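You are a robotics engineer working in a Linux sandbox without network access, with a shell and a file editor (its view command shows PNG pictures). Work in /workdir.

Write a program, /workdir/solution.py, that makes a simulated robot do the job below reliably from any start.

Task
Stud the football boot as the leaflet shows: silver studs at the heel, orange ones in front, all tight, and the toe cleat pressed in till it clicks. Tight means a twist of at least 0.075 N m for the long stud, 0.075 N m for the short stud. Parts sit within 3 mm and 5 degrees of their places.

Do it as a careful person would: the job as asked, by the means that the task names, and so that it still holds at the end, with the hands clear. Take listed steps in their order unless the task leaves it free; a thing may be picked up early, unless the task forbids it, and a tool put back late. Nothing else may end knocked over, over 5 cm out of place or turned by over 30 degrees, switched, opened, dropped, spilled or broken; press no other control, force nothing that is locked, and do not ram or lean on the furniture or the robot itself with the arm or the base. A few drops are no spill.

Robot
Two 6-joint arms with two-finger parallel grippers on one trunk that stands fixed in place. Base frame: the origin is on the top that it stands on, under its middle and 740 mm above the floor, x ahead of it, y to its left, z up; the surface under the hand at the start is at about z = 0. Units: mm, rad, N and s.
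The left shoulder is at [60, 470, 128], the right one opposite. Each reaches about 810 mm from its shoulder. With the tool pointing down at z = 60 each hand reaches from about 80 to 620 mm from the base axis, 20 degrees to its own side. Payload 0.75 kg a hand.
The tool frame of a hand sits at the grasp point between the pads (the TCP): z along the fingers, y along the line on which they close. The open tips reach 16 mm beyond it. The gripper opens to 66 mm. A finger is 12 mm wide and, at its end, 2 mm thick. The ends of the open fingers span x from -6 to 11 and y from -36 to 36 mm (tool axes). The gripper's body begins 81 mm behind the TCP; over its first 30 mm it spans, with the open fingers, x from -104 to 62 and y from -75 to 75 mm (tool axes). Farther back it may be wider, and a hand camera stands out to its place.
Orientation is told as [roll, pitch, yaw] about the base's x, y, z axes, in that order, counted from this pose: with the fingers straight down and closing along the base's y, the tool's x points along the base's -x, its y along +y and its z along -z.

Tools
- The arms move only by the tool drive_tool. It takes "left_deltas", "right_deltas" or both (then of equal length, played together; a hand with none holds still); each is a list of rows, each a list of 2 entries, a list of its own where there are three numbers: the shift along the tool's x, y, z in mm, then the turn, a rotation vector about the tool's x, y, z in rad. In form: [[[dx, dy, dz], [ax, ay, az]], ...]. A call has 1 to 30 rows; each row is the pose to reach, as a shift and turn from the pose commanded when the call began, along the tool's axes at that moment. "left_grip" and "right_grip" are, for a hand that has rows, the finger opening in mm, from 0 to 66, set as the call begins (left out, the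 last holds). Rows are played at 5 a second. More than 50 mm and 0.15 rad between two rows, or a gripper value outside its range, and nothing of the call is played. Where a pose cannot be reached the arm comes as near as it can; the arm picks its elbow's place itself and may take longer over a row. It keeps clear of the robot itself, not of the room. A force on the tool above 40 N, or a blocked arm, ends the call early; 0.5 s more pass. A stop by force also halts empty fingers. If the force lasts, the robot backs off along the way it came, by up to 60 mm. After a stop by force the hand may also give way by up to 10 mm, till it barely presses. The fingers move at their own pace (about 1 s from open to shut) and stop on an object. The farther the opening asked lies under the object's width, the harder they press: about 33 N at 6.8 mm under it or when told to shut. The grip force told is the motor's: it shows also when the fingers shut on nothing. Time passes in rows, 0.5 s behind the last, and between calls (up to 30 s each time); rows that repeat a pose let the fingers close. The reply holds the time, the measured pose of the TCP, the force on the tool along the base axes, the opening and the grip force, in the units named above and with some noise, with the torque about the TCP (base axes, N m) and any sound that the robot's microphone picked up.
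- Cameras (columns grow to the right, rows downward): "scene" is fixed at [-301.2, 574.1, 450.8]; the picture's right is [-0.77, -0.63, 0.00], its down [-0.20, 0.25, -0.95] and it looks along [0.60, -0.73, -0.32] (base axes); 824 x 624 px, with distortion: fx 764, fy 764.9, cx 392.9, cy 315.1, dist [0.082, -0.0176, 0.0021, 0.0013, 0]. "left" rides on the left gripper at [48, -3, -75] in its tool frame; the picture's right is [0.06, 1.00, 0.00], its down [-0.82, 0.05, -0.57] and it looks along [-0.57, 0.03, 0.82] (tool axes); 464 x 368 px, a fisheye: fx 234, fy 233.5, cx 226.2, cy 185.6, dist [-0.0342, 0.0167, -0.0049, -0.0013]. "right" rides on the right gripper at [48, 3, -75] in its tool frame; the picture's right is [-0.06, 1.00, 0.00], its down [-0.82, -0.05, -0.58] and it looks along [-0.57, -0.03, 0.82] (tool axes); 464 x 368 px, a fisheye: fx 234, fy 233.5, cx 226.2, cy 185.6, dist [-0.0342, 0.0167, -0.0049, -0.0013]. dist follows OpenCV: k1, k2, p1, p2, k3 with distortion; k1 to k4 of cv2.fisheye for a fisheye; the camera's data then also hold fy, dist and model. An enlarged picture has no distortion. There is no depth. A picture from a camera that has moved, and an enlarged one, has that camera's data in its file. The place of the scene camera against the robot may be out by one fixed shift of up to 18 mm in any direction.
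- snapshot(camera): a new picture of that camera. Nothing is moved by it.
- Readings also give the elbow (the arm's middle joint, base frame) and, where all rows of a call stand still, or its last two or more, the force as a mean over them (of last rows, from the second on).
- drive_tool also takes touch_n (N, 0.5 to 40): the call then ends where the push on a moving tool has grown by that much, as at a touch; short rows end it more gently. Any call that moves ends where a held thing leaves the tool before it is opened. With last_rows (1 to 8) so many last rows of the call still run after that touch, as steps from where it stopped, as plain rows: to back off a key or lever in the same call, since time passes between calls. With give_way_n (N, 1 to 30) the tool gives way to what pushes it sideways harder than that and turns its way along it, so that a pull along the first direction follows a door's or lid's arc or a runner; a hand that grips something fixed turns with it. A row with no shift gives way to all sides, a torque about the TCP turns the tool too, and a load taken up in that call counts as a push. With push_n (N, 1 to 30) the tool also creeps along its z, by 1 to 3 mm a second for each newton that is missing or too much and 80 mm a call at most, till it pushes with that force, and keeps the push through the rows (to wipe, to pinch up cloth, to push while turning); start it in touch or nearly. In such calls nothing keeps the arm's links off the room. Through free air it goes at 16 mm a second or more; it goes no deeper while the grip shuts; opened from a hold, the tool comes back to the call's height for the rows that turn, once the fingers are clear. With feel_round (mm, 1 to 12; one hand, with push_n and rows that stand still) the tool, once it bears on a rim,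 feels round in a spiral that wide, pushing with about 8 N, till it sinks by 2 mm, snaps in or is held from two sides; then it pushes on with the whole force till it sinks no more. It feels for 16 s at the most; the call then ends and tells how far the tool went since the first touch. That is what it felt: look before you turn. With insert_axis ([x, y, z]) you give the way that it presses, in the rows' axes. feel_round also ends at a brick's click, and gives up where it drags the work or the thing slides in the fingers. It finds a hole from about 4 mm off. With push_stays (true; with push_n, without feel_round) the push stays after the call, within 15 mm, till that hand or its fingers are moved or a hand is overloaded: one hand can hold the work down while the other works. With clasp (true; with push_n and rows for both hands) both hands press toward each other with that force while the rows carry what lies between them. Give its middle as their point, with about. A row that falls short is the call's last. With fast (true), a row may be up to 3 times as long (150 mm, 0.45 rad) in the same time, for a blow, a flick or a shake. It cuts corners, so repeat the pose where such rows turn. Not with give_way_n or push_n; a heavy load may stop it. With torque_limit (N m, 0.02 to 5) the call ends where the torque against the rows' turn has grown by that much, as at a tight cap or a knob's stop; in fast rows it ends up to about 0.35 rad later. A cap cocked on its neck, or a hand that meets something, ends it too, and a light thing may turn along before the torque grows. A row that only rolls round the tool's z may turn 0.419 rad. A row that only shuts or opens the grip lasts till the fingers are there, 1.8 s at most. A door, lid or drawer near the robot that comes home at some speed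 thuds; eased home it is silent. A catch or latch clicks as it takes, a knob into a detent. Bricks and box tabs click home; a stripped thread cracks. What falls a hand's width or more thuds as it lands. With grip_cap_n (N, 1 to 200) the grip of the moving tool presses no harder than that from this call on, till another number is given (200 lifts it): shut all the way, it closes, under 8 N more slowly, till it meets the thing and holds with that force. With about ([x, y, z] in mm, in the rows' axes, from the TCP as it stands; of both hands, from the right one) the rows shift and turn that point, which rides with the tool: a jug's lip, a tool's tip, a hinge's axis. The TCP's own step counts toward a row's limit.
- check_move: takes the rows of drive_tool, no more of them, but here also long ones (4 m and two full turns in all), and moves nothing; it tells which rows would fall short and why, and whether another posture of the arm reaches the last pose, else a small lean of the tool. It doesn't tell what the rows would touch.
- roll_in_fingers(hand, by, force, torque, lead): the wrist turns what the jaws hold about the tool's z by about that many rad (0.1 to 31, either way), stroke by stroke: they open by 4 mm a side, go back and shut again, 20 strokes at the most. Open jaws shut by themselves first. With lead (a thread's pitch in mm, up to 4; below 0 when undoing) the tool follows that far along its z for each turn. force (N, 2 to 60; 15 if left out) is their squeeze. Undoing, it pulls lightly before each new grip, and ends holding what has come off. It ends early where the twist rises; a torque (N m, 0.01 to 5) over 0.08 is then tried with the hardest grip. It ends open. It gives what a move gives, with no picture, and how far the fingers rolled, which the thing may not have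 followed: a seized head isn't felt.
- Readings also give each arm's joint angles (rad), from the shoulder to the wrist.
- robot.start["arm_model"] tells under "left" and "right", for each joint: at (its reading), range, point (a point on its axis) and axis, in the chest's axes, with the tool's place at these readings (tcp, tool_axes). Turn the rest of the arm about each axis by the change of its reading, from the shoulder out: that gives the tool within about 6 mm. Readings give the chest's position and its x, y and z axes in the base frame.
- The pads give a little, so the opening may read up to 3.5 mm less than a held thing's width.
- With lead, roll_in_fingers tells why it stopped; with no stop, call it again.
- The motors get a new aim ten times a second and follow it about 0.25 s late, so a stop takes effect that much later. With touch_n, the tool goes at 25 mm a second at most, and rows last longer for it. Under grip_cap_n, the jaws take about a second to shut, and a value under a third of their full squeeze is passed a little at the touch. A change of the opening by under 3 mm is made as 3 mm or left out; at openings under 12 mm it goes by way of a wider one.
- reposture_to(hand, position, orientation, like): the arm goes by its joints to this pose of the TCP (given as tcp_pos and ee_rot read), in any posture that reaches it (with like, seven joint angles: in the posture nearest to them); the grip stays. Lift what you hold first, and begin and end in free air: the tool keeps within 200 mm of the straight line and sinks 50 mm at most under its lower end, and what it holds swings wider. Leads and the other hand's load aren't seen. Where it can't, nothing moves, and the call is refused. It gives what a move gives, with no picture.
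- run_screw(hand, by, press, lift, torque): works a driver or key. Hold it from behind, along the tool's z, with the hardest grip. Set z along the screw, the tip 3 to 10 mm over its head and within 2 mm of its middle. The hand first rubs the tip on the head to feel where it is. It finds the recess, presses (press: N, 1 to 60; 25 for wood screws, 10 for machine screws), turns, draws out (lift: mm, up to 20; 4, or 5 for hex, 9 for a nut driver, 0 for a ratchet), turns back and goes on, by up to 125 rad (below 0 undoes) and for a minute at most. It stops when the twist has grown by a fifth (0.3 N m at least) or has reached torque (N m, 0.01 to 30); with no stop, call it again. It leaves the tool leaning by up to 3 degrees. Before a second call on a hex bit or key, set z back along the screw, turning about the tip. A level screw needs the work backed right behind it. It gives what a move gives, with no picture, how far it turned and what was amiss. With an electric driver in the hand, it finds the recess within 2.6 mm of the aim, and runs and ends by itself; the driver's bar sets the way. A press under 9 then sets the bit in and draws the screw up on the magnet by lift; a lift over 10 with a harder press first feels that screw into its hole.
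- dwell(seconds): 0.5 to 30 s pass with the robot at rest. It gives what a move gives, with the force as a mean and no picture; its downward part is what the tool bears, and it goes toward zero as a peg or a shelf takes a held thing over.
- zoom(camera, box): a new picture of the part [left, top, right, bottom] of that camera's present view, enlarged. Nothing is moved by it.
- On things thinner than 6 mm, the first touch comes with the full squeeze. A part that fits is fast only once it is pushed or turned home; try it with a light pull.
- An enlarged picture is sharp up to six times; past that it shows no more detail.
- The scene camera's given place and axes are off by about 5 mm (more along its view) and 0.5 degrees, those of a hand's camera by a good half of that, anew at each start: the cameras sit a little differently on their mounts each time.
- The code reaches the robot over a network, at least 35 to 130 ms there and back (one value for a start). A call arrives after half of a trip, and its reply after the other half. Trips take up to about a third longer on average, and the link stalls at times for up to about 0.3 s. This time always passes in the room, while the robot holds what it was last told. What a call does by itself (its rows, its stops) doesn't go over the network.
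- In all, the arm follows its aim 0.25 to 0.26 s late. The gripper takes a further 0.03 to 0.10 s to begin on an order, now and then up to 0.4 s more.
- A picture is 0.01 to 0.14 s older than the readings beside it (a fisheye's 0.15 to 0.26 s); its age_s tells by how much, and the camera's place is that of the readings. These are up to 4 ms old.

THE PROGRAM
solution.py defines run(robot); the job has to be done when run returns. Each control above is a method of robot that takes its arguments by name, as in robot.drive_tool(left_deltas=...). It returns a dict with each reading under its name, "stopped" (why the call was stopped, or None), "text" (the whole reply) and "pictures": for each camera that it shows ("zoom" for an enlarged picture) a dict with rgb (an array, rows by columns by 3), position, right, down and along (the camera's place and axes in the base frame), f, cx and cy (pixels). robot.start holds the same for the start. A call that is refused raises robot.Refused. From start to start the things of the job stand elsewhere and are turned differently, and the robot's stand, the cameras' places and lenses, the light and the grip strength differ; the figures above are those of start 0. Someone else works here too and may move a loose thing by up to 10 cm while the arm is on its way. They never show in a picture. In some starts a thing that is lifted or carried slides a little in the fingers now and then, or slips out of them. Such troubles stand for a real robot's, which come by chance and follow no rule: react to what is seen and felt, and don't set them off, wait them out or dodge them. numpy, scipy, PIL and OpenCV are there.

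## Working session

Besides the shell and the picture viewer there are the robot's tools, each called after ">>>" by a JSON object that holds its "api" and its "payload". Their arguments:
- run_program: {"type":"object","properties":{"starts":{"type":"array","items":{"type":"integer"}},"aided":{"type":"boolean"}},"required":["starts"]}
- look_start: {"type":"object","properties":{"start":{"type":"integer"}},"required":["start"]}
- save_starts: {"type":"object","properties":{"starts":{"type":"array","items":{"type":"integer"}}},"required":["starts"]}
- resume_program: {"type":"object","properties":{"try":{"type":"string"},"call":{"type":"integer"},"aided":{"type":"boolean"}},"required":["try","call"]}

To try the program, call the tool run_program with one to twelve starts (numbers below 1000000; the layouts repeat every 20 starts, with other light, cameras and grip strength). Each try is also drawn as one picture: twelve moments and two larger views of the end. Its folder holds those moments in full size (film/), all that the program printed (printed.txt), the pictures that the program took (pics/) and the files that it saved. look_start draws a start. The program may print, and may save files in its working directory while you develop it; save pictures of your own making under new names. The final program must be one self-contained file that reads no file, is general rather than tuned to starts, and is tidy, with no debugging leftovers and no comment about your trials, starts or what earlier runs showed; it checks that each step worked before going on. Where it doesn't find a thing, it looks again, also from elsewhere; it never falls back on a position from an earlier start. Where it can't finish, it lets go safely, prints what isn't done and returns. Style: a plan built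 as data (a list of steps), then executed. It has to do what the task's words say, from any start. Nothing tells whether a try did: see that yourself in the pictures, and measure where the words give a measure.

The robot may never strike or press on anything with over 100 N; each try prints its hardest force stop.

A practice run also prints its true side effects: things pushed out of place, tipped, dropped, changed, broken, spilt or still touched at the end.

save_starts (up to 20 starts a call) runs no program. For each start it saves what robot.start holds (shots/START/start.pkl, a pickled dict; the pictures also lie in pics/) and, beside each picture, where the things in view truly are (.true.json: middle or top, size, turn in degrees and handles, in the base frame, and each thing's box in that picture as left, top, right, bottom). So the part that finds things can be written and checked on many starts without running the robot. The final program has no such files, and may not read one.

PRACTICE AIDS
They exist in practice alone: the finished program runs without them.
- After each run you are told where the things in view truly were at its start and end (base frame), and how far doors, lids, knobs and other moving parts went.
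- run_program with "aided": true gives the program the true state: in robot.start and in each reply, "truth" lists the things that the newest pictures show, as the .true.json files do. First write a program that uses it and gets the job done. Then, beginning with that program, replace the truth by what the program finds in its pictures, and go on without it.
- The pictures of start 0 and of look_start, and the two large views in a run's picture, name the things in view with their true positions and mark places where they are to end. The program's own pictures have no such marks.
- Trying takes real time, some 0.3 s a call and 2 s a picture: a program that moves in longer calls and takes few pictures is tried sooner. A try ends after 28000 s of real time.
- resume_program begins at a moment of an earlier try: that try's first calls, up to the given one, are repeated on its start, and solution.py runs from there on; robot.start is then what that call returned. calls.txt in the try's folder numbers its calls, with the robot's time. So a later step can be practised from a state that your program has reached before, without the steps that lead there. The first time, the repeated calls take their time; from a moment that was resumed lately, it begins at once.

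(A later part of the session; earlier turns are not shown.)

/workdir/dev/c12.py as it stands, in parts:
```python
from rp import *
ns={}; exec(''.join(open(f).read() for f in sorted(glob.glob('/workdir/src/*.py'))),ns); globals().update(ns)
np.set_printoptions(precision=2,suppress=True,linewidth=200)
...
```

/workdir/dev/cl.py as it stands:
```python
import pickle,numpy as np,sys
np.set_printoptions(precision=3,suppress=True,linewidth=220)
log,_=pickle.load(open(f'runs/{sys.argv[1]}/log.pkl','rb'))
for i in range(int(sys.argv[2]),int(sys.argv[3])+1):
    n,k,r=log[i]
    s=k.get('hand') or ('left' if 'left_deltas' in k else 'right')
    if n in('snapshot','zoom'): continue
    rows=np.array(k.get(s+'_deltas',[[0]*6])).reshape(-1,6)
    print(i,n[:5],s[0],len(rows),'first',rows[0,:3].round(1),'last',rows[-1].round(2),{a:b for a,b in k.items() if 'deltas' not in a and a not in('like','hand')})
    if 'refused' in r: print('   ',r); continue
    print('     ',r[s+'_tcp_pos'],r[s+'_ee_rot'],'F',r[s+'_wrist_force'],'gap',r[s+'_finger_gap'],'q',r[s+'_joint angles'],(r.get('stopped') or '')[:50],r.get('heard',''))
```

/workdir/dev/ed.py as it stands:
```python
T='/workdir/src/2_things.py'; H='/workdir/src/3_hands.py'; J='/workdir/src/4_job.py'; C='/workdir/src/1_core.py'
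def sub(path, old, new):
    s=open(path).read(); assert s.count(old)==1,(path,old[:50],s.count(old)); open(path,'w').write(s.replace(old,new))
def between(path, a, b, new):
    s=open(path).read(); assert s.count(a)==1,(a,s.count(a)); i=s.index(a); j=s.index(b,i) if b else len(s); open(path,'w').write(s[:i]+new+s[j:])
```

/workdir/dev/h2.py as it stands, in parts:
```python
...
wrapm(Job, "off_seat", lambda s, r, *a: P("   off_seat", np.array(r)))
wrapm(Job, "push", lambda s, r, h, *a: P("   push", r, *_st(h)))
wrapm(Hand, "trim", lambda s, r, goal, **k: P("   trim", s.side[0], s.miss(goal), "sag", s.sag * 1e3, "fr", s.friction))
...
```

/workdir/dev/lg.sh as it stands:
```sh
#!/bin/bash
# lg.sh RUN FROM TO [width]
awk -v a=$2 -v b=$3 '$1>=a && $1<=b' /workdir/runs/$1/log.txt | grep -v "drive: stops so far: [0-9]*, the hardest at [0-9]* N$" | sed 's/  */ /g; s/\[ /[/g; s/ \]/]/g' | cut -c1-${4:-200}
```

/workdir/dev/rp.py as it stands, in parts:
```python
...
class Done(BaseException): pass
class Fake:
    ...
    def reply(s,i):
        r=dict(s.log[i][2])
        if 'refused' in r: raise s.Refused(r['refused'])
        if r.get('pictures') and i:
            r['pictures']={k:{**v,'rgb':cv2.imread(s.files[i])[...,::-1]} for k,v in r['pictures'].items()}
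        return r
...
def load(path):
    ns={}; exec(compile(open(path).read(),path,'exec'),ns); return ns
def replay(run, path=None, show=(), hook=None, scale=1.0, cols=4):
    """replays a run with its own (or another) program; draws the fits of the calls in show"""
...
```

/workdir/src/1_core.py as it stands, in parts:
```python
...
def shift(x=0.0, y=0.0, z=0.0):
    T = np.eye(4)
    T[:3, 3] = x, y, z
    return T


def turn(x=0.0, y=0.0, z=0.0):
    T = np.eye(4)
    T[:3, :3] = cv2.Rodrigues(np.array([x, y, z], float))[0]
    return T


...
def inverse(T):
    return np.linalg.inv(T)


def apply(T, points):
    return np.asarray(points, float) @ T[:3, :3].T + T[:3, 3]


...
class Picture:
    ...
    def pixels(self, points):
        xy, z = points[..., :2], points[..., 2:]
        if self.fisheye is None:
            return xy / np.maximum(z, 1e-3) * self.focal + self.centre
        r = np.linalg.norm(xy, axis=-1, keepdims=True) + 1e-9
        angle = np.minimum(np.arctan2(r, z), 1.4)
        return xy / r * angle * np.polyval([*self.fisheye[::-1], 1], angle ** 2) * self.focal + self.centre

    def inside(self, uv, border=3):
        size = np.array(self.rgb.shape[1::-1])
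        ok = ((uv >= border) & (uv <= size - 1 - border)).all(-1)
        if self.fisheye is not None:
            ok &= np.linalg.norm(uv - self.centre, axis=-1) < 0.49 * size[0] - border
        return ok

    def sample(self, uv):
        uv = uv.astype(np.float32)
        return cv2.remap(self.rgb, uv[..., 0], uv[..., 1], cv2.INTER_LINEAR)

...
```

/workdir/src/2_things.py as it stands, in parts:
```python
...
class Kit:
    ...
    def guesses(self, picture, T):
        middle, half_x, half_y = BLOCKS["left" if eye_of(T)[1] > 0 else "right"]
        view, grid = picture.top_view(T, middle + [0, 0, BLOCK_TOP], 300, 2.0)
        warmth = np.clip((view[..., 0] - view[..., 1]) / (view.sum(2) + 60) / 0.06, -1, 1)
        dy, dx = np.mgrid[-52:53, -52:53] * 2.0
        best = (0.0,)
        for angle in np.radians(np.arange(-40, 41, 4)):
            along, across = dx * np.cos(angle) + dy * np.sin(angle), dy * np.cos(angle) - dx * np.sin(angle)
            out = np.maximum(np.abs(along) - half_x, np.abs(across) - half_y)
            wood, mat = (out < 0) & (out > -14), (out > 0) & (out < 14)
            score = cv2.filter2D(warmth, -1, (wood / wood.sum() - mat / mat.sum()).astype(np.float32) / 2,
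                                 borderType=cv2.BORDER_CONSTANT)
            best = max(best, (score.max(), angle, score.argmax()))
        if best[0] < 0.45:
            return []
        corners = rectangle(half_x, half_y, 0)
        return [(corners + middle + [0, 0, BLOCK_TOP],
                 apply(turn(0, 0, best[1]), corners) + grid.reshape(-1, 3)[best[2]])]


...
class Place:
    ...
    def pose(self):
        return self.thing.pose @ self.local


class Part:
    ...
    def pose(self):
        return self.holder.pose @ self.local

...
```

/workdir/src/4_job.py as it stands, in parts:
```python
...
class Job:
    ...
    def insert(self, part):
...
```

>>> {"api": "run_program", "payload": {"starts": [107,114,116,119,125,109,110,113,102,108,115,112]}}

```text
start 107: the program ran to its end; ended at 96 s after 60 calls; force stops 0; side effects: none; picture: runs/023_start107/film.png
truly, at the start (base frame, mm): mounted football boot middle [307.0, -52.0, 85.0], turned 18.0 degrees; long stud middle [355.0, 240.0, 25.0], turned -90.0 degrees; long stud middle [295.0, 240.0, 25.0], turned -90.0 degrees; short stud middle [370.0, -180.0, 23.0], turned -90.0 degrees; short stud middle [315.0, -180.0, 23.0], turned -90.0 degrees; short stud middle [370.0, -235.0, 23.0], turned -90.0 degrees; short stud middle [315.0, -235.0, 23.0], turned -90.0 degrees; toe cleat middle [260.0, -207.0, 24.0], turned -90.0 degrees; stud kit board middle [325.0, 25.0, 10.0], turned -90.0 degrees; stud leaflet middle [619.0, 40.0, 133.0], turned -90.0 degrees
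truly, at the end (base frame, mm): mounted football boot middle [307.0, -52.0, 85.0], turned 18.0 degrees; long stud middle [355.0, 240.0, 25.0], turned -90.0 degrees; long stud middle [295.0, 240.0, 25.0], turned -90.0 degrees; short stud middle [370.0, -180.0, 23.0], turned -90.0 degrees; short stud middle [315.0, -180.0, 23.0], turned -90.0 degrees; short stud middle [370.0, -235.0, 23.0], turned -90.0 degrees; short stud middle [315.0, -235.0, 23.0], turned -90.0 degrees; toe cleat middle [415.0, -24.0, 164.0], turned -162.0 degrees
Not done: one silver stud is not put in.
Not done: one silver stud is not put in.
Not done: one orange stud is not put in.
Not done: one orange stud is not put in.
Not done: one orange stud is not put in.
Not done: one orange stud is not put in.
  60   96.4 END real 113.42

start 114: the program ran to its end; ended at 110 s after 66 calls; force stops 0; side effects: none; picture: runs/023_start114/film.png
truly, at the start (base frame, mm): mounted football boot middle [258.0, 37.0, 85.0], turned -5.0 degrees; long stud middle [305.0, 190.0, 25.0], turned -90.0 degrees; long stud middle [245.0, 190.0, 25.0], turned -90.0 degrees; short stud middle [320.0, -230.0, 23.0], turned -90.0 degrees; short stud middle [265.0, -230.0, 23.0], turned -90.0 degrees; short stud middle [320.0, -285.0, 23.0], turned -90.0 degrees; short stud middle [265.0, -285.0, 23.0], turned -90.0 degrees; toe cleat middle [210.0, -257.0, 24.0], turned -90.0 degrees; stud kit board middle [275.0, -25.0, 10.0], turned -90.0 degrees; stud leaflet middle [570.0, -25.0, 133.0], turned -90.0 degrees
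truly, at the end (base frame, mm): mounted football boot middle [258.0, 37.0, 85.0], turned -5.0 degrees; long stud middle [305.0, 190.0, 25.0], turned -90.0 degrees; long stud middle [245.0, 190.0, 25.0], turned -90.0 degrees; short stud middle [320.0, -230.0, 23.0], turned -90.0 degrees; short stud middle [265.0, -230.0, 23.0], turned -90.0 degrees; short stud middle [320.0, -285.0, 23.0], turned -90.0 degrees; short stud middle [265.0, -285.0, 23.0], turned -90.0 degrees; toe cleat middle [368.0, 19.0, 165.0], turned 175.0 degrees
Not done: one silver stud is not put in.
Not done: one silver stud is not put in.
Not done: one orange stud is not put in.
Not done: one orange stud is not put in.
Not done: one orange stud is not put in.
Not done: one orange stud is not put in.
  66  109.8 END real 122.64

start 116: the program ran to its end; ended at 140 s after 92 calls; force stops 0; side effects: none; picture: runs/023_start116/film.png
truly, at the start (base frame, mm): mounted football boot middle [219.0, 7.0, 85.0], turned 46.0 degrees; long stud middle [255.0, 190.0, 25.0], turned -90.0 degrees; long stud middle [195.0, 190.0, 25.0], turned -90.0 degrees; short stud middle [270.0, -230.0, 23.0], turned -90.0 degrees; short stud middle [215.0, -230.0, 23.0], turned -90.0 degrees; short stud middle [270.0, -285.0, 23.0], turned -90.0 degrees; short stud middle [215.0, -285.0, 23.0], turned -90.0 degrees; toe cleat middle [160.0, -257.0, 24.0], turned -90.0 degrees; stud leaflet middle [520.0, -25.0, 133.0], turned -90.0 degrees; stud kit board middle [225.0, -25.0, 10.0], turned -90.0 degrees
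truly, at the end (base frame, mm): mounted football boot middle [219.0, 7.0, 85.0], turned 46.0 degrees; long stud middle [255.0, 190.0, 25.0], turned -90.0 degrees; long stud middle [195.0, 190.0, 25.0], turned -90.0 degrees; short stud middle [270.0, -230.0, 23.0], turned -90.0 degrees; short stud middle [215.0, -230.0, 23.0], turned -90.0 degrees; short stud middle [270.0, -285.0, 23.0], turned -90.0 degrees; short stud middle [215.0, -285.0, 23.0], turned -90.0 degrees; toe cleat middle [300.0, 83.0, 164.0], turned -133.0 degrees
Not done: one silver stud is not put in.
Not done: one silver stud is not put in.
Not done: one orange stud is not put in.
Not done: one orange stud is not put in.
Not done: one orange stud is not put in.
Not done: one orange stud is not put in.
  92  140.1 END real 154.08

start 119: the program ran to its end; ended at 116 s after 63 calls; force stops 0; side effects: none; picture: runs/023_start119/film.png
truly, at the start (base frame, mm): mounted football boot middle [240.0, 109.0, 85.0], turned -57.0 degrees; long stud middle [298.0, 287.0, 25.0], turned -88.0 degrees; long stud middle [238.0, 285.0, 25.0], turned -88.0 degrees; short stud middle [325.0, -133.0, 23.0], turned -88.0 degrees; short stud middle [270.0, -134.0, 23.0], turned -88.0 degrees; short stud middle [327.0, -188.0, 23.0], turned -88.0 degrees; short stud middle [272.0, -189.0, 23.0], turned -88.0 degrees; toe cleat middle [216.0, -164.0, 24.0], turned -88.0 degrees; stud kit board middle [274.0, 71.0, 10.0], turned -88.0 degrees; stud leaflet middle [571.0, 65.0, 133.0], turned -90.0 degrees
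truly, at the end (base frame, mm): mounted football boot middle [240.0, 109.0, 85.0], turned -57.0 degrees; long stud middle [298.0, 287.0, 25.0], turned -88.0 degrees; long stud middle [238.0, 285.0, 25.0], turned -88.0 degrees; short stud middle [325.0, -133.0, 23.0], turned -88.0 degrees; short stud middle [270.0, -134.0, 23.0], turned -88.0 degrees; short stud middle [327.0, -188.0, 23.0], turned -88.0 degrees; short stud middle [272.0, -189.0, 23.0], turned -88.0 degrees; toe cleat middle [295.0, 12.0, 164.0], turned 123.0 degrees
Not done: one silver stud is not put in.
Not done: one silver stud is not put in.
Not done: one orange stud is not put in.
Not done: one orange stud is not put in.
Not done: one orange stud is not put in.
Not done: one orange stud is not put in.
  63  116.0 END real 128.10

start 125: the program ran to its end; ended at 148 s after 91 calls; force stops 0; side effects: none; picture: runs/023_start125/film.png
truly, at the start (base frame, mm): mounted football boot middle [194.0, 45.0, 85.0], turned 85.0 degrees; long stud middle [244.0, 227.0, 25.0], turned -88.0 degrees; long stud middle [184.0, 225.0, 25.0], turned -88.0 degrees; short stud middle [272.0, -192.0, 23.0], turned -88.0 degrees; short stud middle [217.0, -194.0, 23.0], turned -88.0 degrees; short stud middle [274.0, -247.0, 23.0], turned -88.0 degrees; short stud middle [219.0, -249.0, 23.0], turned -88.0 degrees; toe cleat middle [163.0, -223.0, 24.0], turned -88.0 degrees; stud kit board middle [221.0, 11.0, 10.0], turned -88.0 degrees; stud leaflet middle [520.0, 26.0, 133.0], turned -92.0 degrees
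truly, at the end (base frame, mm): mounted football boot middle [194.0, 45.0, 85.0], turned 85.0 degrees; long stud middle [244.0, 227.0, 25.0], turned -88.0 degrees; long stud middle [184.0, 225.0, 25.0], turned -88.0 degrees; short stud middle [272.0, -192.0, 23.0], turned -88.0 degrees; short stud middle [217.0, -194.0, 23.0], turned -88.0 degrees; short stud middle [274.0, -247.0, 23.0], turned -88.0 degrees; short stud middle [219.0, -249.0, 23.0], turned -88.0 degrees; toe cleat middle [209.0, 156.0, 164.0], turned -95.0 degrees
Not done: one silver stud is not put in.
Not done: one silver stud is not put in.
Not done: one orange stud is not put in.
Not done: one orange stud is not put in.
Not done: one orange stud is not put in.
Not done: one orange stud is not put in.
  91  148.3 END real 156.64

start 109: the program ran to its end; ended at 265 s after 138 calls; force stops 0; side effects: none; picture: runs/023_start109/film.png
truly, at the start (base frame, mm): mounted football boot middle [258.0, -26.0, 85.0], turned -7.0 degrees; long stud middle [305.0, 290.0, 25.0], turned -90.0 degrees; long stud middle [245.0, 290.0, 25.0], turned -90.0 degrees; short stud middle [320.0, -130.0, 23.0], turned -90.0 degrees; short stud middle [265.0, -130.0, 23.0], turned -90.0 degrees; short stud middle [320.0, -185.0, 23.0], turned -90.0 degrees; short stud middle [265.0, -185.0, 23.0], turned -90.0 degrees; toe cleat middle [210.0, -157.0, 24.0], turned -90.0 degrees; stud kit board middle [275.0, 75.0, 10.0], turned -90.0 degrees; stud leaflet middle [570.0, 75.0, 133.0], turned -90.0 degrees
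truly, at the end (base frame, mm): mounted football boot middle [258.0, -26.0, 85.0], turned -7.0 degrees; long stud middle [305.0, 290.0, 25.0], turned -90.0 degrees; long stud middle [245.0, 290.0, 25.0], turned -90.0 degrees; short stud middle [320.0, -130.0, 23.0], turned -90.0 degrees; short stud middle [265.0, -130.0, 23.0], turned -90.0 degrees; short stud middle [320.0, -185.0, 23.0], turned -90.0 degrees; short stud middle [265.0, -185.0, 23.0], turned -90.0 degrees; toe cleat middle [210.0, -157.0, 24.0], turned -90.0 degrees
locate kit board: the kit board is not found
locate kit board: the kit board is not found
locate kit board: the kit board is not found
locate kit board: the kit board is not found
locate kit board: the kit board is not found
locate kit board: the kit board is not found
locate kit board: the kit board is not found
locate kit board: the kit board is not found
locate kit board: the kit board is not found
Not done: one silver stud is not put in.
Not done: one silver stud is not put in.
Not done: one orange stud is not put in.
Not done: one orange stud is not put in.
Not done: one orange stud is not put in.
Not done: one orange stud is not put in.
Not done: one toe cleat is not put in.
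 138  264.7 END real 206.71

start 110: the program ran to its end; ended at 104 s after 64 calls; force stops 0; side effects: none; picture: runs/023_start110/film.png
truly, at the start (base frame, mm): mounted football boot middle [268.0, -46.0, 85.0], turned 52.0 degrees; long stud middle [305.0, 190.0, 25.0], turned -90.0 degrees; long stud middle [245.0, 190.0, 25.0], turned -90.0 degrees; short stud middle [320.0, -230.0, 23.0], turned -90.0 degrees; short stud middle [265.0, -230.0, 23.0], turned -90.0 degrees; short stud middle [320.0, -285.0, 23.0], turned -90.0 degrees; short stud middle [265.0, -285.0, 23.0], turned -90.0 degrees; toe cleat middle [210.0, -258.0, 24.0], turned -90.0 degrees; stud leaflet middle [574.0, -39.0, 133.0], turned -90.0 degrees; stud kit board middle [275.0, -25.0, 10.0], turned -90.0 degrees
truly, at the end (base frame, mm): mounted football boot middle [268.0, -46.0, 85.0], turned 52.0 degrees; long stud middle [305.0, 190.0, 25.0], turned -90.0 degrees; long stud middle [245.0, 190.0, 25.0], turned -90.0 degrees; short stud middle [320.0, -230.0, 23.0], turned -90.0 degrees; short stud middle [265.0, -230.0, 23.0], turned -90.0 degrees; short stud middle [320.0, -285.0, 23.0], turned -90.0 degrees; short stud middle [265.0, -285.0, 23.0], turned -90.0 degrees; toe cleat middle [342.0, 38.0, 164.0], turned -128.0 degrees
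Not done: one silver stud is not put in.
Not done: one silver stud is not put in.
Not done: one orange stud is not put in.
Not done: one orange stud is not put in.
Not done: one orange stud is not put in.
Not done: one orange stud is not put in.
  64  104.2 END real 122.14

start 113: the program ran to its end; ended at 146 s after 89 calls; force stops 0; side effects: none; picture: runs/023_start113/film.png
truly, at the start (base frame, mm): mounted football boot middle [277.0, 84.0, 85.0], turned 9.0 degrees; long stud middle [305.0, 190.0, 25.0], turned -90.0 degrees; long stud middle [245.0, 190.0, 25.0], turned -90.0 degrees; short stud middle [320.0, -230.0, 23.0], turned -90.0 degrees; short stud middle [265.0, -230.0, 23.0], turned -90.0 degrees; short stud middle [320.0, -285.0, 23.0], turned -90.0 degrees; short stud middle [265.0, -285.0, 23.0], turned -90.0 degrees; toe cleat middle [210.0, -257.0, 24.0], turned -90.0 degrees; stud kit board middle [275.0, -25.0, 10.0], turned -90.0 degrees; stud leaflet middle [570.0, -26.0, 133.0], turned -88.0 degrees
truly, at the end (base frame, mm): mounted football boot middle [277.0, 84.0, 85.0], turned 9.0 degrees; long stud middle [305.0, 190.0, 25.0], turned -90.0 degrees; long stud middle [245.0, 190.0, 25.0], turned -90.0 degrees; short stud middle [320.0, -230.0, 23.0], turned -90.0 degrees; short stud middle [265.0, -230.0, 23.0], turned -90.0 degrees; short stud middle [320.0, -285.0, 23.0], turned -90.0 degrees; short stud middle [265.0, -285.0, 23.0], turned -90.0 degrees; toe cleat middle [388.0, 96.0, 164.0], turned 10.0 degrees
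Not done: one silver stud is not put in.
Not done: one silver stud is not put in.
Not done: one orange stud is not put in.
Not done: one orange stud is not put in.
Not done: one orange stud is not put in.
Not done: one orange stud is not put in.
  89  145.5 END real 157.20

start 102: the program ran to its end; ended at 93 s after 60 calls; force stops 0; side effects: none; picture: runs/023_start102/film.png
truly, at the start (base frame, mm): mounted football boot middle [259.0, 72.0, 85.0], turned -95.0 degrees; long stud middle [300.0, 243.0, 25.0], turned -89.0 degrees; long stud middle [240.0, 241.0, 25.0], turned -89.0 degrees; short stud middle [323.0, -177.0, 23.0], turned -89.0 degrees; short stud middle [268.0, -178.0, 23.0], turned -89.0 degrees; short stud middle [324.0, -232.0, 23.0], turned -89.0 degrees; short stud middle [269.0, -233.0, 23.0], turned -89.0 degrees; toe cleat middle [214.0, -207.0, 24.0], turned -89.0 degrees; stud kit board middle [274.0, 27.0, 10.0], turned -89.0 degrees; stud leaflet middle [570.0, 25.0, 133.0], turned -90.0 degrees
truly, at the end (base frame, mm): mounted football boot middle [259.0, 72.0, 85.0], turned -95.0 degrees; long stud middle [300.0, 243.0, 25.0], turned -89.0 degrees; long stud middle [240.0, 241.0, 25.0], turned -89.0 degrees; short stud middle [323.0, -177.0, 23.0], turned -89.0 degrees; short stud middle [268.0, -178.0, 23.0], turned -89.0 degrees; short stud middle [324.0, -232.0, 23.0], turned -89.0 degrees; short stud middle [269.0, -233.0, 23.0], turned -89.0 degrees; toe cleat middle [243.0, -39.0, 164.0], turned -95.0 degrees
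Not done: one silver stud is not put in.
Not done: one silver stud is not put in.
Not done: one orange stud is not put in.
Not done: one orange stud is not put in.
Not done: one orange stud is not put in.
Not done: one orange stud is not put in.
  60   93.0 END real 106.77

start 108: the program ran to its end; ended at 95 s after 55 calls; force stops 0; side effects: boot last is still touched; boot cleat is still touched; picture: runs/023_start108/film.png
truly, at the start (base frame, mm): mounted football boot middle [302.0, 1.0, 85.0], turned -13.0 degrees; long stud middle [355.0, 190.0, 25.0], turned -90.0 degrees; long stud middle [295.0, 190.0, 25.0], turned -90.0 degrees; short stud middle [370.0, -230.0, 23.0], turned -90.0 degrees; short stud middle [315.0, -230.0, 23.0], turned -90.0 degrees; short stud middle [370.0, -285.0, 23.0], turned -90.0 degrees; short stud middle [315.0, -285.0, 23.0], turned -90.0 degrees; toe cleat middle [260.0, -257.0, 24.0], turned -90.0 degrees; stud kit board middle [325.0, -25.0, 10.0], turned -90.0 degrees; stud leaflet middle [620.0, -25.0, 133.0], turned -90.0 degrees
truly, at the end (base frame, mm): mounted football boot middle [303.0, 2.0, 85.0], turned -13.0 degrees; long stud middle [355.0, 190.0, 25.0], turned -90.0 degrees; long stud middle [295.0, 190.0, 25.0], turned -90.0 degrees; short stud middle [370.0, -230.0, 23.0], turned -90.0 degrees; short stud middle [315.0, -230.0, 23.0], turned -90.0 degrees; short stud middle [370.0, -285.0, 23.0], turned -90.0 degrees; short stud middle [315.0, -285.0, 23.0], turned -90.0 degrees; toe cleat middle [410.0, -28.0, 164.0], turned 166.0 degrees; stud kit board middle [325.0, -25.0, 10.0], turned -90.0 degrees; stud leaflet middle [620.0, -25.0, 133.0], turned -90.0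 degrees
~~~~~~~~~~~~~~~~~~^^^^^
  File "solution.py", line 1389, in run
    getattr(job, step.verb)(step.subject)
    ~~~~~~~~~~~~~~~~~~~~~~~^^^^^^^^^^^^^^
  File "solution.py", line 1438, in g
    r = f(s, *a, **k)
  File "solution.py", line 1322, in press
    if not (self.push(cleat.holder, 26) or self.push(cleat.holder, 30, feel_round=3)):
                                           ~~~~~~~~~^^^^^^^^^^^^^^^^^^^^^^^^^^^^^^^^
  File "solution.py", line 1439, in g
    if after: after(s, r, *a, **k)
              ~~~~~^^^^^^^^^^^^^^^
TypeError: <lambda>() got an unexpected keyword argument 'feel_round'

  55   95.1 END real 138.68

start 115: the program ran to its end; ended at 104 s after 62 calls; force stops 0; side effects: none; picture: runs/023_start115/film.png
truly, at the start (base frame, mm): mounted football boot middle [222.0, 35.0, 85.0], turned -13.0 degrees; long stud middle [255.0, 190.0, 25.0], turned -90.0 degrees; long stud middle [195.0, 190.0, 25.0], turned -90.0 degrees; short stud middle [270.0, -230.0, 23.0], turned -90.0 degrees; short stud middle [215.0, -230.0, 23.0], turned -90.0 degrees; short stud middle [270.0, -285.0, 23.0], turned -90.0 degrees; short stud middle [215.0, -285.0, 23.0], turned -90.0 degrees; toe cleat middle [160.0, -257.0, 24.0], turned -90.0 degrees; stud kit board middle [225.0, -25.0, 10.0], turned -90.0 degrees; stud leaflet middle [522.0, 50.0, 133.0], turned -90.0 degrees
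truly, at the end (base frame, mm): mounted football boot middle [222.0, 35.0, 85.0], turned -13.0 degrees; long stud middle [255.0, 190.0, 25.0], turned -90.0 degrees; long stud middle [195.0, 190.0, 25.0], turned -90.0 degrees; short stud middle [270.0, -230.0, 23.0], turned -90.0 degrees; short stud middle [215.0, -230.0, 23.0], turned -90.0 degrees; short stud middle [270.0, -285.0, 23.0], turned -90.0 degrees; short stud middle [215.0, -285.0, 23.0], turned -90.0 degrees; toe cleat middle [329.0, 5.0, 164.0], turned 167.0 degrees
Not done: one silver stud is not put in.
Not done: one silver stud is not put in.
Not done: one orange stud is not put in.
Not done: one orange stud is not put in.
Not done: one orange stud is not put in.
Not done: one orange stud is not put in.
  62  103.9 END real 115.21

start 112: the program ran to its end; ended at 104 s after 60 calls; force stops 0; side effects: none; picture: runs/023_start112/film.png
truly, at the start (base frame, mm): mounted football boot middle [302.0, 94.0, 85.0], turned -141.0 degrees; long stud middle [355.0, 290.0, 25.0], turned -90.0 degrees; long stud middle [295.0, 290.0, 25.0], turned -90.0 degrees; short stud middle [370.0, -130.0, 23.0], turned -90.0 degrees; short stud middle [315.0, -130.0, 23.0], turned -90.0 degrees; short stud middle [370.0, -185.0, 23.0], turned -90.0 degrees; short stud middle [315.0, -185.0, 23.0], turned -90.0 degrees; toe cleat middle [260.0, -157.0, 24.0], turned -90.0 degrees; stud kit board middle [325.0, 75.0, 10.0], turned -90.0 degrees; stud leaflet middle [620.0, 75.0, 133.0], turned -90.0 degrees
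truly, at the end (base frame, mm): mounted football boot middle [302.0, 94.0, 85.0], turned -141.0 degrees; long stud middle [355.0, 290.0, 25.0], turned -90.0 degrees; long stud middle [295.0, 290.0, 25.0], turned -90.0 degrees; short stud middle [370.0, -130.0, 23.0], turned -90.0 degrees; short stud middle [315.0, -130.0, 23.0], turned -90.0 degrees; short stud middle [370.0, -185.0, 23.0], turned -90.0 degrees; short stud middle [315.0, -185.0, 23.0], turned -90.0 degrees; toe cleat middle [212.0, 28.0, 164.0], turned 40.0 degrees
Not done: one silver stud is not put in.
Not done: one silver stud is not put in.
Not done: one orange stud is not put in.
Not done: one orange stud is not put in.
Not done: one orange stud is not put in.
Not done: one orange stud is not put in.
  60  104.1 END real 109.77
```

```bash
cd /workdir && sed -i 's/lambda s, r, h, \*a: P("   push"/lambda s, r, h, *a, **k: P("   push"/' dev/h2.py; dev/lg.sh 023_start108 30 60 190 | grep -v "renew"; python dev/cl.py 023_start108 50 55 | cut -c1-230; dev/lg.sh 023_start109 0 24 150 | grep -v renew
```

```text
 30 47.0 measure toe cleat share 0.92 step [0.26 0.17 -0.06 -0.1 0.01 -0.06] local [-64.41 -232.33 20.07 0.06 0.1] in tool [2.2 0.54 18.26] []
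 30 47.0 settle r [0.53 -0.55 0.05]
 31 49.0 drive: head pan, tilt: [0.07, 0.956]
 31 49.0 grip (0.6999999999999993, 4) q7 0.68 F [0.3, -0.7, -0.7] T [-0.06, 0.07, 0.03] gap 10.80 31.60
 32 52.2 drive: head pan, tilt: [0.07, 0.956]
 33 52.2 measure toe cleat share 1.00 step [-0.34 0.01 0.08 -0.1 0.04 -0.2] local [2.02 0.01 18.09 -179.8 7.96] in tool [2.02 0.01 18.09] []
 33 52.2 LODGE toe cleat 
 34 57.5 drive: head pan, tilt: [0.07, 0.956]
 35 57.5 track r boot True share 0.94 n 327 step [-0.91 -1.03 1.67] pose [300.54 -6.47 162.41 -13.51 0.98]
 36 59.8 drive: head pan, tilt: [0.07, 0.956]
 37 59.8 measure toe cleat share 1.00 step [0.02 -0.02 0.09 -0.03 -0. -0.01] local [2.01 -0.01 18. -179.8 7.96] in tool [2.01 -0.01 18.] []
 38 59.8 track r boot True share 0.91 n 253 step [0.08 -0.14 0.14] pose [299.98 -6.49 162.37 -13.57 0.98]
 39 61.7 drive: head pan, tilt: [0.07, 0.956]
 40 63.3 drive: head pan, tilt: [0.07, 0.956]
 40 63.3 trim r [-1.29 -0.27 -0.36] sag [-0.22 21.05 7.5 -0.19 1.25 -0.21] fr [1.41 1.12 1.02 0.9 0.75 0.65]
 41 64.9 drive: head pan, tilt: [0.07, 0.956]
 41 64.9 trim r [0.17 0.61 -1.8] sag [-0.07 20.87 10. -0.15 -1.69 0.52] fr [1.45 1.12 1.15 0.9 0.5 0.78]
 42 66.5 drive: head pan, tilt: [0.07, 0.956]
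 42 66.5 trim r [-0.03 0.12 1.1] sag [-0.06 20.86 8.76 0. -0.86 0.77] fr [1.45 1.12 1.09 0.9 0.5 0.82]
 43 68.1 drive: head pan, tilt: [0.07, 0.956]
 43 68.1 trim r [-0.56 -0.65 0.73] sag [0.08 20.64 8.18 -0.35 0.94 1.11] fr [1.45 1.12 1.12 0.9 0.67 0.88]
 44 69.7 drive: head pan, tilt: [0.07, 0.956]
 44 69.7 trim r [-0.43 -0.21 1.62] sag [0.21 20.78 5.98 -0.36 3.37 1.56] fr [1.45 1.12 1.23 0.9 0.9 0.96]
 44 69.7 settle r [-0.43 -0.21 1.62]
 45 69.7 track r boot True share 0.89 n 265 step [-0.32 -0.2 0.17] pose [299.81 -6.4 162.35 -13.56 0.99]
 45 69.7 off_seat [0.23 9.83]
 46 72.2 drive: head pan, tilt: [0.07, 0.956]
 46 72.2 trim r [-0.23 -0.59 2.75] sag [0.21 20.78 5.98 -0.36 3.37 1.56] fr [1.45 1.12 1.23 0.9 0.9 0.96]
 47 72.2 track r boot True share 0.91 n 260 step [0.18 -0.19 -0.06] pose [299.75 -6.4 162.34 -13.57 0.99]
 48 72.2 measure toe cleat share 0.98 step [-0. -0. 0.01 -0.04 0.01 0.06] local [2.02 -0.01 18. -179.85 7.95] in tool [2.02 -0.01 18.] []
 48 72.2 off_seat [0.51 4.13]
 49 74.5 drive: head pan, tilt: [0.07, 0.956]
 49 74.5 trim r [-0.01 0.35 -0.09] sag [0.21 20.78 5.98 -0.36 3.37 1.56] fr [1.45 1.12 1.23 0.9 0.9 0.96]
 50 74.5 track r boot True share 0.92 n 257 step [0.21 0.96 -0.] pose [299.95 -6.3 162.32 -13.56 1.01]
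 51 74.5 measure toe cleat share 0.99 step [0. 0.01 -0.01 0.01 -0. 0.02] local [2.01 -0. 18. -179.87 7.95] in tool [2.01 -0. 18.] []
 51 74.5 off_seat [0.59 0.41]
 51 74.5 PRESS toe cleat
 52 78.2 drive: head pan, tilt: [0.07, 0.956]
 53 80.0 drive: head pan, tilt: [0.07, 0.956]
 53 80.0 push False q7 2.65 F [-5.4, -6.7, 7.8] T [0.17, -0.12, -0.01] gap 10.80 31.90
 54 93.3 drive: the right tool went since the first touch: [0.1, 0.8, -1.0] | head pan, tilt: [0.07, 0.956] | heard: snap | stopped in row 14 (right hand): it sank and bears again, or is hel
 55 95.1 drive: head pan, tilt: [0.07, 0.956]
 55 95.1 Traceback (most recent call last):
 55 95.1 END real 138.68
52 drive r 14 first [0. 0. 0.] last [0. 0. 0. 0. 0. 0.] {'push_n': 26, 'insert_axis': [-0.13474265801814644, -0.0018795153425034828, 0.9908788440229629]}
      [404.7, -30.6, 180.9] [0.033, 0.272, -1.783] F [0.8, -1.9, 30.8] gap 10.8 q [0.871, 0.555, 0.0, 0.946, 0.099, 1.386, 2.651]  
53 drive r 6 first [0. 0. 0.] last [0. 0. 0. 0. 0. 0.] {'push_n': 2, 'insert_axis': [-0.13474265801814644, -0.0018795153425034828, 0.9908788440229629]}
      [404.6, -30.6, 181.2] [0.021, 0.251, -1.782] F [-5.4, -6.7, 7.8] gap 10.8 q [0.871, 0.578, 0.0, 0.901, 0.099, 1.431, 2.651]  
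54 drive r 14 first [0. 0. 0.] last [0. 0. 0. 0. 0. 0.] {'push_n': 30, 'insert_axis': [-0.17747638021455228, -0.023648169235543685, 0.9838408908750169], 'feel_round': 3}
      [404.9, -29.5, 180.0] [0.019, 0.229, -1.801] F [6.0, 8.4, 10.1] gap 10.8 q [0.876, 0.6, 0.0, 0.86, 0.086, 1.466, 2.679] stopped in row 14 (right hand): it sank and bears  snap
55 drive r 6 first [0. 0. 0.] last [0. 0. 0. 0. 0. 0.] {'push_n': 2, 'insert_axis': [-0.17747638021455228, -0.023648169235543685, 0.9838408908750169]}
      [404.9, -29.5, 180.0] [0.021, 0.232, -1.801] F [5.2, 7.0, 11.4] gap 10.8 q [0.876, 0.597, 0.0, 0.867, 0.086, 1.461, 2.679]  
 3 0.0 calibrate left True [45.39 -2.27 -74.42]
 6 0.0 calibrate right True [43.96 5.3 -70.88]
 6 0.0 LOCATE boot
 11 9.7 find l boot True pose [261.15 -30.92 163.09 -4.85 0.21]
 11 9.7 LOCATE kit board
 13 14.3 find l kit board False pose [270. 0. 0. 0. 0.]
 15 17.5 find l kit board False pose [270. 0. 0. 0. 0.]
 17 21.7 find l kit board False pose [270. 0. 0. 0. 0.]
 19 24.7 find l kit board False pose [270. 0. 0. 0. 0.]
 21 27.3 find l kit board False pose [270. 0. 0. 0. 0.]
 23 31.6 find l kit board False pose [270. 0. 0. 0. 0.]
```

```bash
cd /workdir && for s in 107 114 116 119 125 110 113 102 115 112; do echo "== $s"; grep "off_seat\|push\|heard\|SETBACK\|stopped\|grip (" runs/023_start$s/log.txt | tail -7 | sed 's/  */ /g; s/\[ /[/g' | cut -c1-130; done
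```

```text
== 107
 31 49.2 grip (0.6999999999999993, 4) q7 0.64 F [-0.9, 0.2, -0.5] T [0.09, -0.13, -0.02] gap 10.90 30.30
 45 69.6 off_seat [0.44 8.42]
 48 71.9 off_seat [0.25 0.57]
 49 75.6 drive: heard: snap
 50 77.4 push True q7 2.03 F [-5.8, -8.3, 5.6] T [0.36, 0.11, -0.01] gap 10.90 29.90
 51 78.5 grip (23.7,) q7 2.03 F [-6.4, -6.2, 0.6] T [0.09, -0.11, -0.11] gap 23.40 0.00
 58 89.3 off_seat [0.17 -0.08]
== 114
 35 54.3 grip (0.6999999999999993, 4) q7 0.68 F [0.4, 0.6, -0.4] T [-0.07, 0.06, 0.02] gap 10.90 25.80
 49 75.3 off_seat [0.37 8.61]
 52 77.7 off_seat [0.74 1.98]
 53 81.4 drive: heard: snap
 54 83.2 push True q7 2.62 F [-4.8, -6.4, 6.6] T [0.55, 0.05, -0.07] gap 11.10 26.30
 55 84.4 grip (23.7,) q7 2.62 F [-1.2, -4.2, 6.1] T [0.24, 0.03, -0.06] gap 23.70 0.00
 64 102.7 off_seat [0.1 -0.02]
== 116
 74 116.1 off_seat [0.41 8.21]
 77 118.5 off_seat [0.95 2.72]
 80 120.3 off_seat [0.89 2.57]
 81 123.9 drive: heard: snap
 82 125.7 push True q7 -0.21 F [-3.0, 4.8, 6.7] T [-0.11, -0.36, 0.0] gap 10.80 33.30
 83 126.8 grip (23.7,) q7 -0.21 F [-0.1, -0.1, 2.1] T [0.01, 0.05, 0.02] gap 24.00 0.10
 90 133.7 off_seat [0.47 -0.6 ]
== 119
 43 74.7 off_seat [0.51 7.96]
 46 77.2 off_seat [0.82 3.37]
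 49 79.6 off_seat [0.39 1.67]
 50 83.5 drive: heard: snap
 51 85.3 push True q7 -2.54 F [-3.2, -6.0, 8.4] T [0.32, -0.16, 0.04] gap 10.90 33.60
 52 86.5 grip (23.7,) q7 -2.54 F [-2.9, -5.3, 3.4] T [0.17, -0.03, 0.02] gap 23.60 0.10
 61 108.7 off_seat [0.18 0.31]
== 125
 64 106.2 grip (0.6999999999999993, 4) q7 -2.73 F [-0.4, 2.7, 0.0] T [-0.18, -0.06, 0.0] gap 10.90 26.50
 76 123.5 off_seat [0.3 8.65]
 79 125.9 off_seat [0.22 2.32]
 80 129.6 drive: heard: snap
 81 131.6 push True q7 -0.98 F [-2.1, 3.1, 3.3] T [-0.11, -0.1, -0.06] gap 10.90 27.20
 82 132.8 grip (23.7,) q7 -0.98 F [-0.6, 1.2, 0.8] T [-0.01, 0.0, 0.02] gap 24.10 0.20
 89 141.8 off_seat [0.29 0.19]
== 110
 45 71.1 off_seat [0.11 7.56]
 48 73.6 off_seat [0.4 3.64]
 51 76.0 off_seat [0.38 2.24]
 52 79.8 drive: heard: snap
 53 81.6 push True q7 0.23 F [-5.2, -9.5, 7.0] T [0.19, -0.11, 0.08] gap 23.90 30.20
 54 82.8 grip (36.9,) q7 0.22 F [0.0, 0.5, 8.6] T [-0.21, 0.17, 0.03] gap 36.90 0.10
 62 97.0 off_seat [0.41 -0.45]
== 113
 62 102.0 grip (0.6999999999999993, 4) q7 -1.28 F [-0.1, 0.5, -0.8] T [-0.04, -0.06, 0.02] gap 10.80 32.90
 73 117.9 off_seat [0.23 8.23]
 76 120.3 off_seat [0.1 0.65]
 77 124.1 drive: heard: snap
 78 125.9 push True q7 0.58 F [-2.1, 3.5, 6.7] T [-0.47, -0.14, 0.02] gap 10.80 33.40
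 79 127.1 grip (23.7,) q7 0.58 F [3.3, -3.0, 9.7] T [0.19, 0.19, -0.01] gap 23.80 0.10
 87 138.7 off_seat [0.13 -0.06]
== 102
 31 50.4 grip (0.6999999999999993, 4) q7 0.95 F [2.0, 0.9, -0.5] T [-0.12, 0.14, 0.01] gap 10.80 29.90
 45 68.3 off_seat [0.68 8.06]
 48 70.7 off_seat [0.38 0.63]
 49 74.3 drive: head pan, tilt: [0.093, 1.011] | heard: snap
 50 76.0 push True q7 1.19 F [-0.8, -3.3, 5.4] T [0.07, -0.16, -0.02] gap 11.00 29.70
 51 77.2 grip (23.7,) q7 1.19 F [-1.0, -1.6, 1.1] T [0.14, -0.11, 0.01] gap 24.00 0.10
 58 86.0 off_seat [0.3 -0.67]
== 115
 35 55.8 grip (0.6999999999999993, 4) q7 0.88 F [2.3, 3.1, 2.8] T [-0.15, 0.03, -0.01] gap 10.80 33.20
 45 70.7 off_seat [0.46 8.17]
 48 73.1 off_seat [0.24 0.45]
 49 77.0 drive: heard: snap
 50 78.8 push True q7 2.78 F [-4.1, -8.0, 5.1] T [0.45, -0.11, -0.04] gap 10.90 32.90
 51 79.9 grip (23.7,) q7 2.79 F [-1.7, -2.7, 4.1] T [0.14, -0.04, 0.05] gap 23.70 0.00
 60 96.7 off_seat [0.06 -0.12]
== 112
 31 51.0 grip (0.6999999999999993, 4) q7 0.98 F [1.6, 1.2, -0.3] T [-0.16, 0.07, 0.0] gap 10.80 33.10
 43 68.8 off_seat [0.2 8.36]
 46 71.3 off_seat [0.74 2.25]
 47 75.0 drive: heard: snap
 48 76.8 push True q7 -1.00 F [-3.8, -7.3, 4.7] T [0.23, 0.06, -0.04] gap 11.00 33.20
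 49 78.8 grip (23.7,) q7 -0.99 F [-3.2, -7.3, -3.9] T [0.19, -0.01, 0.04] gap 24.00 0.10
 58 96.9 off_seat [0.54 -0.82]
```

```bash
cd /workdir && python dev/rp.py 023_start109 11,13,15,17,19,21,23,25 | tail -1
```

```text
shown
```

View /workdir/pics/m.png

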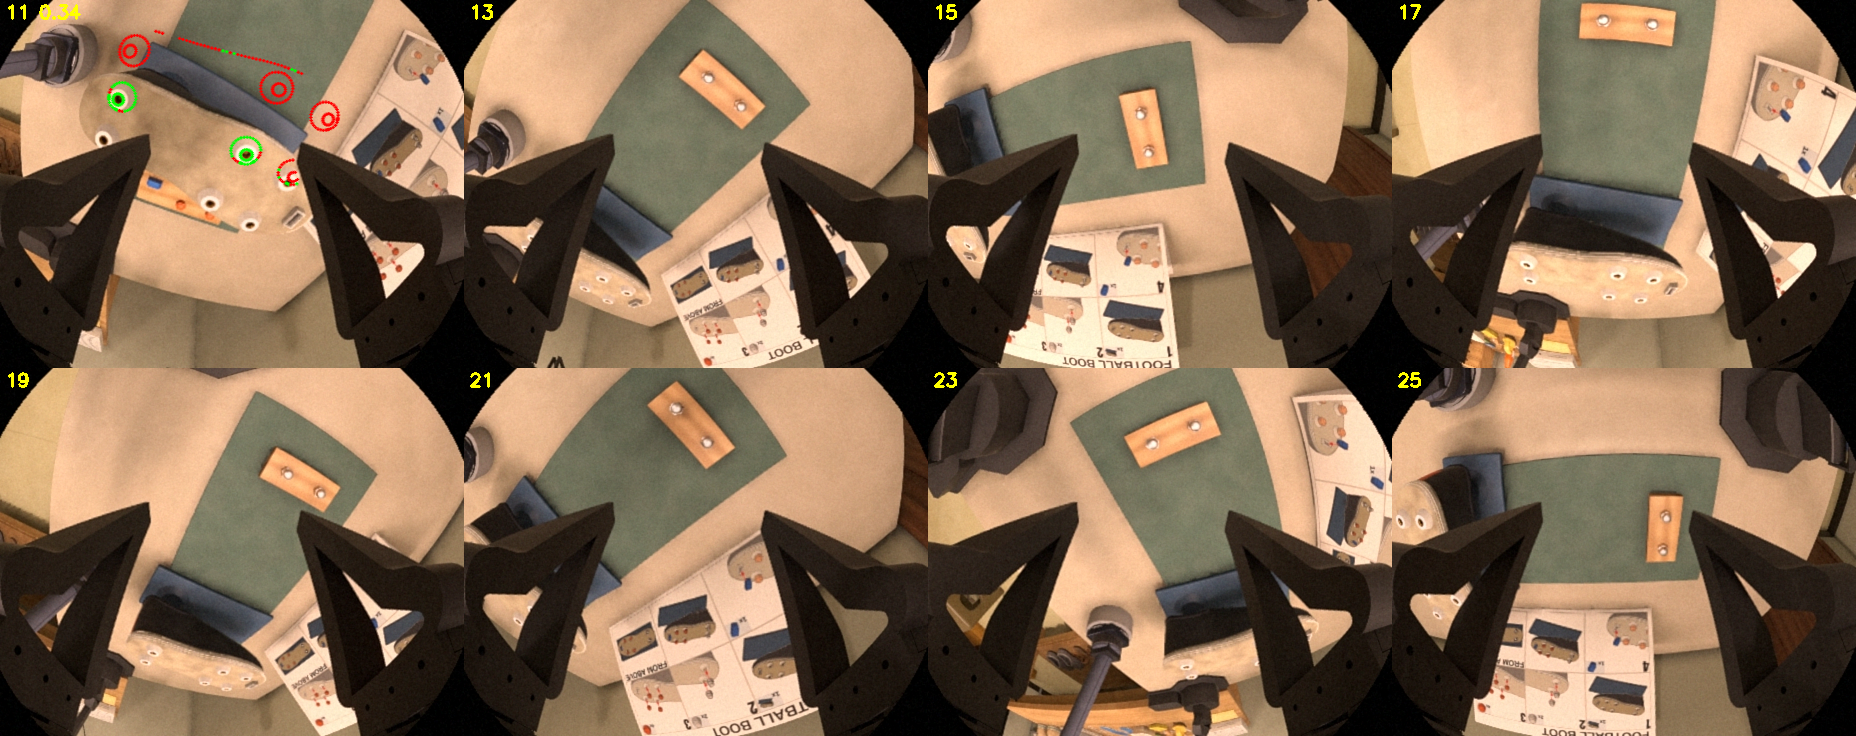

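```bash
cd /workdir/dev && cat > c15.py <<'EOF'
from c6 import *
import json
L=json.load(open('/workdir/dev/layouts.json')); L['10'][2]=[275,-25,10]
seen=set(); out=[]
def starts():
    for k in range(20): yield k,pickle.load(open(f'/workdir/shots/{k}/start.pkl','rb'))
    for f in sorted(glob.glob('/workdir/runs/02[2-9]*/log.pkl')):
        k=int(f.split('start')[1].split('/')[0])
        if k not in seen: seen.add(k); yield k,pickle.load(open(f,'rb'))[0][0][2]
for k,s in starts():
    b,by,kp,ky=L[str(k%20)]; K=shift(kp[0],kp[1],0)@turn(0,0,np.radians(ky))
    for side,y in(('left',1),('right',-1)):
        p=Picture(s['pictures'][side]); P=np.array([[x,y*v,6] for x in range(-100,101,10) for v in range(100,290,10)])
        uv=p.pixels(apply(inverse(p.read_pose)@K,P)); c=p.sample(uv[None])[0][p.inside(uv)]; c=c[(c[:,1]>c[:,0]*.93)&(c[:,1]>c[:,2])&(c[:,1]>45)]
        if len(c)>20: m=np.median(c,0); out.append([k,y,m[1],m[0]/m[1],m[2]/m[1]])
o=np.array(out); print(len(o)); print(np.percentile(o[:,2:],[0,10,50,90,100],axis=0)); print(o[np.argsort(o[:,3])][[0,1,2,-3,-2,-1]])
EOF
python c15.py
```

```text
74
[[ 83.69   0.78   0.8 ]
 [ 95.9    0.81   0.85]
 [116.88   0.86   0.89]
 [141.93   0.9    0.95]
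 [167.     1.07   0.97]]
[[112.     1.   119.34   0.78   0.97]
 [112.    -1.   136.34   0.79   0.97]
 [116.     1.    88.45   0.79   0.94]
 [109.     1.   116.13   1.     0.8 ]
 [113.     1.   135.06   1.06   0.82]
 [ 13.     1.   167.     1.07   0.82]]
```

```bash
cd /workdir && PYTHONPATH=dev python - <<'EOF'
from ed import *
sub(T,'warmth = np.clip((view[..., 0] - view[..., 1]) / (view.sum(2) + 60) / 0.06, -1, 1)','warmth = np.clip(np.log((view[..., 0] + 15) / (view[..., 1] + 15)), -0.4, 0.4)')
sub(T,'''        best = (0.0,)
        for angle in np.radians(np.arange(-40, 41, 4)):''','''        best = (-np.inf,)
        for angle in np.radians(np.arange(-40, 41, 4)):''')
sub(T,'''(wood / wood.sum() - mat / mat.sum()).astype(np.float32) / 2,
                                 borderType=cv2.BORDER_CONSTANT)''','''(wood / wood.sum() - mat / mat.sum()).astype(np.float32))''')
sub(T,'''        if best[0] < 0.45:
            return []
''','')
EOF
cat > dev/c16.py <<'EOF'
"""find() of boot and kit on recorded pictures under colour casts and gains"""
import sys; sys.path.insert(0,'/workdir/dev')
from rp import *
import io,contextlib,copy as cp
new={}; exec(''.join(open(f).read() for f in sorted(glob.glob('/workdir/src/*.py'))),new)
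np.set_printoptions(precision=2,suppress=True,linewidth=200)
G=[(1,1,1),(1.2,1,.85),(.82,1,1.15),(1.35,1.35,1.35),(.6,.6,.6)]
for run in sys.argv[1:]:
    out=[]
    def hook(ns,F):
        W=ns['World']; f0=W.find
        def find(s,hand,thing,pic):
            res=[]
            for g in G:
                w=new['World'](F); h=w.left if hand.side=='left' else w.right; t=w.boot if thing.name=='boot' else w.kit
                h.q,h.gap,h.mount,h.last_seen=hand.q,hand.gap,hand.mount,hand.q
                for a,b in zip(w.hands+w.things,s.hands+s.things):
                    if a in w.hands: a.bias=b.bias.copy()
                    else: a.pose,a.state=b.pose.copy(),b.state
                w.spread=s.spread.copy()
                d=list(F.reply(F.i)['pictures'].values())[0]; p=new['Picture']({**d,'rgb':np.clip(d['rgb']*np.array(g),0,255)})
                ok=w.find(h,t,p); res.append(t.pose[:3,3] if ok else None)
            ref=next((r for r in res if r is not None),None)
            out.append(thing.name[0]+':'+','.join('X' if r is None else '%.0f'%np.linalg.norm(r-ref) for r in res))
            if len(out)>=(5 if '109' in run else 2): raise Done('ok')
            return f0(s,hand,thing,pic)
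        W.find=find
    with contextlib.redirect_stdout(io.StringIO()): replay(run,hook=hook)
    print(run,' '.join(out),flush=True)
EOF
time python dev/c16.py $(ls runs | grep "^023") 022_start100 022_start103 022_start111 022_start117 022_start118
```

```text
023_start102 b:0,1,1,2,0 k:0,0,0,1,0
023_start107 b:0,1,0,0,0 k:0,0,0,1,0
023_start108 b:0,2,1,5,0 k:0,2,0,3,0
023_start109 b:0,0,0,1,0 k:0,X,0,X,0 k:0,X,0,X,0 k:0,2,0,X,0 k:0,X,0,X,0
023_start110 b:0,0,0,1,0 k:0,0,0,2,0
023_start112 b:0,1,1,1,0 k:0,0,0,1,0
023_start113 b:0,0,0,0,0 k:0,0,0,1,0
023_start114 b:0,0,1,1,0 k:0,1,0,0,0
023_start115 b:0,2,1,2,0 k:0,2,0,X,0
023_start116 b:0,1,0,1,0 k:0,0,0,0,0
023_start119 b:0,1,1,2,0 k:0,1,0,2,0
023_start125 b:0,1,1,1,0 k:0,0,0,0,0
022_start100 b:X,X,X,X,X b:0,0,0,0,0
022_start103 b:0,2,0,1,0 k:0,0,0,0,0
022_start111 b:0,1,0,1,0 k:0,0,0,1,0
022_start117 b:0,0,0,1,0 k:0,0,0,1,0
022_start118 b:0,0,0,2,0 k:0,1,0,X,0
real	1m1.287s
user	1m0.391s
sys	0m0.981s
```

```bash
cd /workdir && PYTHONPATH=dev python - <<'EOF'
from ed import *
sub(T,'warmth = np.clip(np.log((view[..., 0] + 15) / (view[..., 1] + 15)), -0.4, 0.4)','''red, green = np.log(view[..., 0] + 15), np.log(view[..., 1] + 15)
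        warmth = np.clip(red - green, -0.4, 0.4) + 0.3 * np.maximum(red, 4.4)''')
EOF
python dev/c16.py 023_start109 023_start115 022_start118 023_start112 023_start116 023_start108 023_start110 023_start119; python dev/rp.py 022_start100 9,10,11,12,13,14 | tail -1
```

```text
023_start109 b:0,0,0,1,0 k:0,X,0,X,0 k:0,1,0,X,0 k:0,2,0,4,0 k:0,1,0,X,0
023_start115 b:0,2,1,2,0 k:0,2,0,3,0
022_start118 b:0,0,0,2,0 k:0,2,0,2,2
023_start112 b:0,1,1,1,0 k:0,0,0,1,0
023_start116 b:0,1,0,1,0 k:0,0,0,0,0
023_start108 b:0,2,1,5,0 k:0,2,0,3,0
023_start110 b:0,0,0,1,0 k:0,1,0,2,0
023_start119 b:0,1,1,2,0 k:0,1,0,2,0
shown
```

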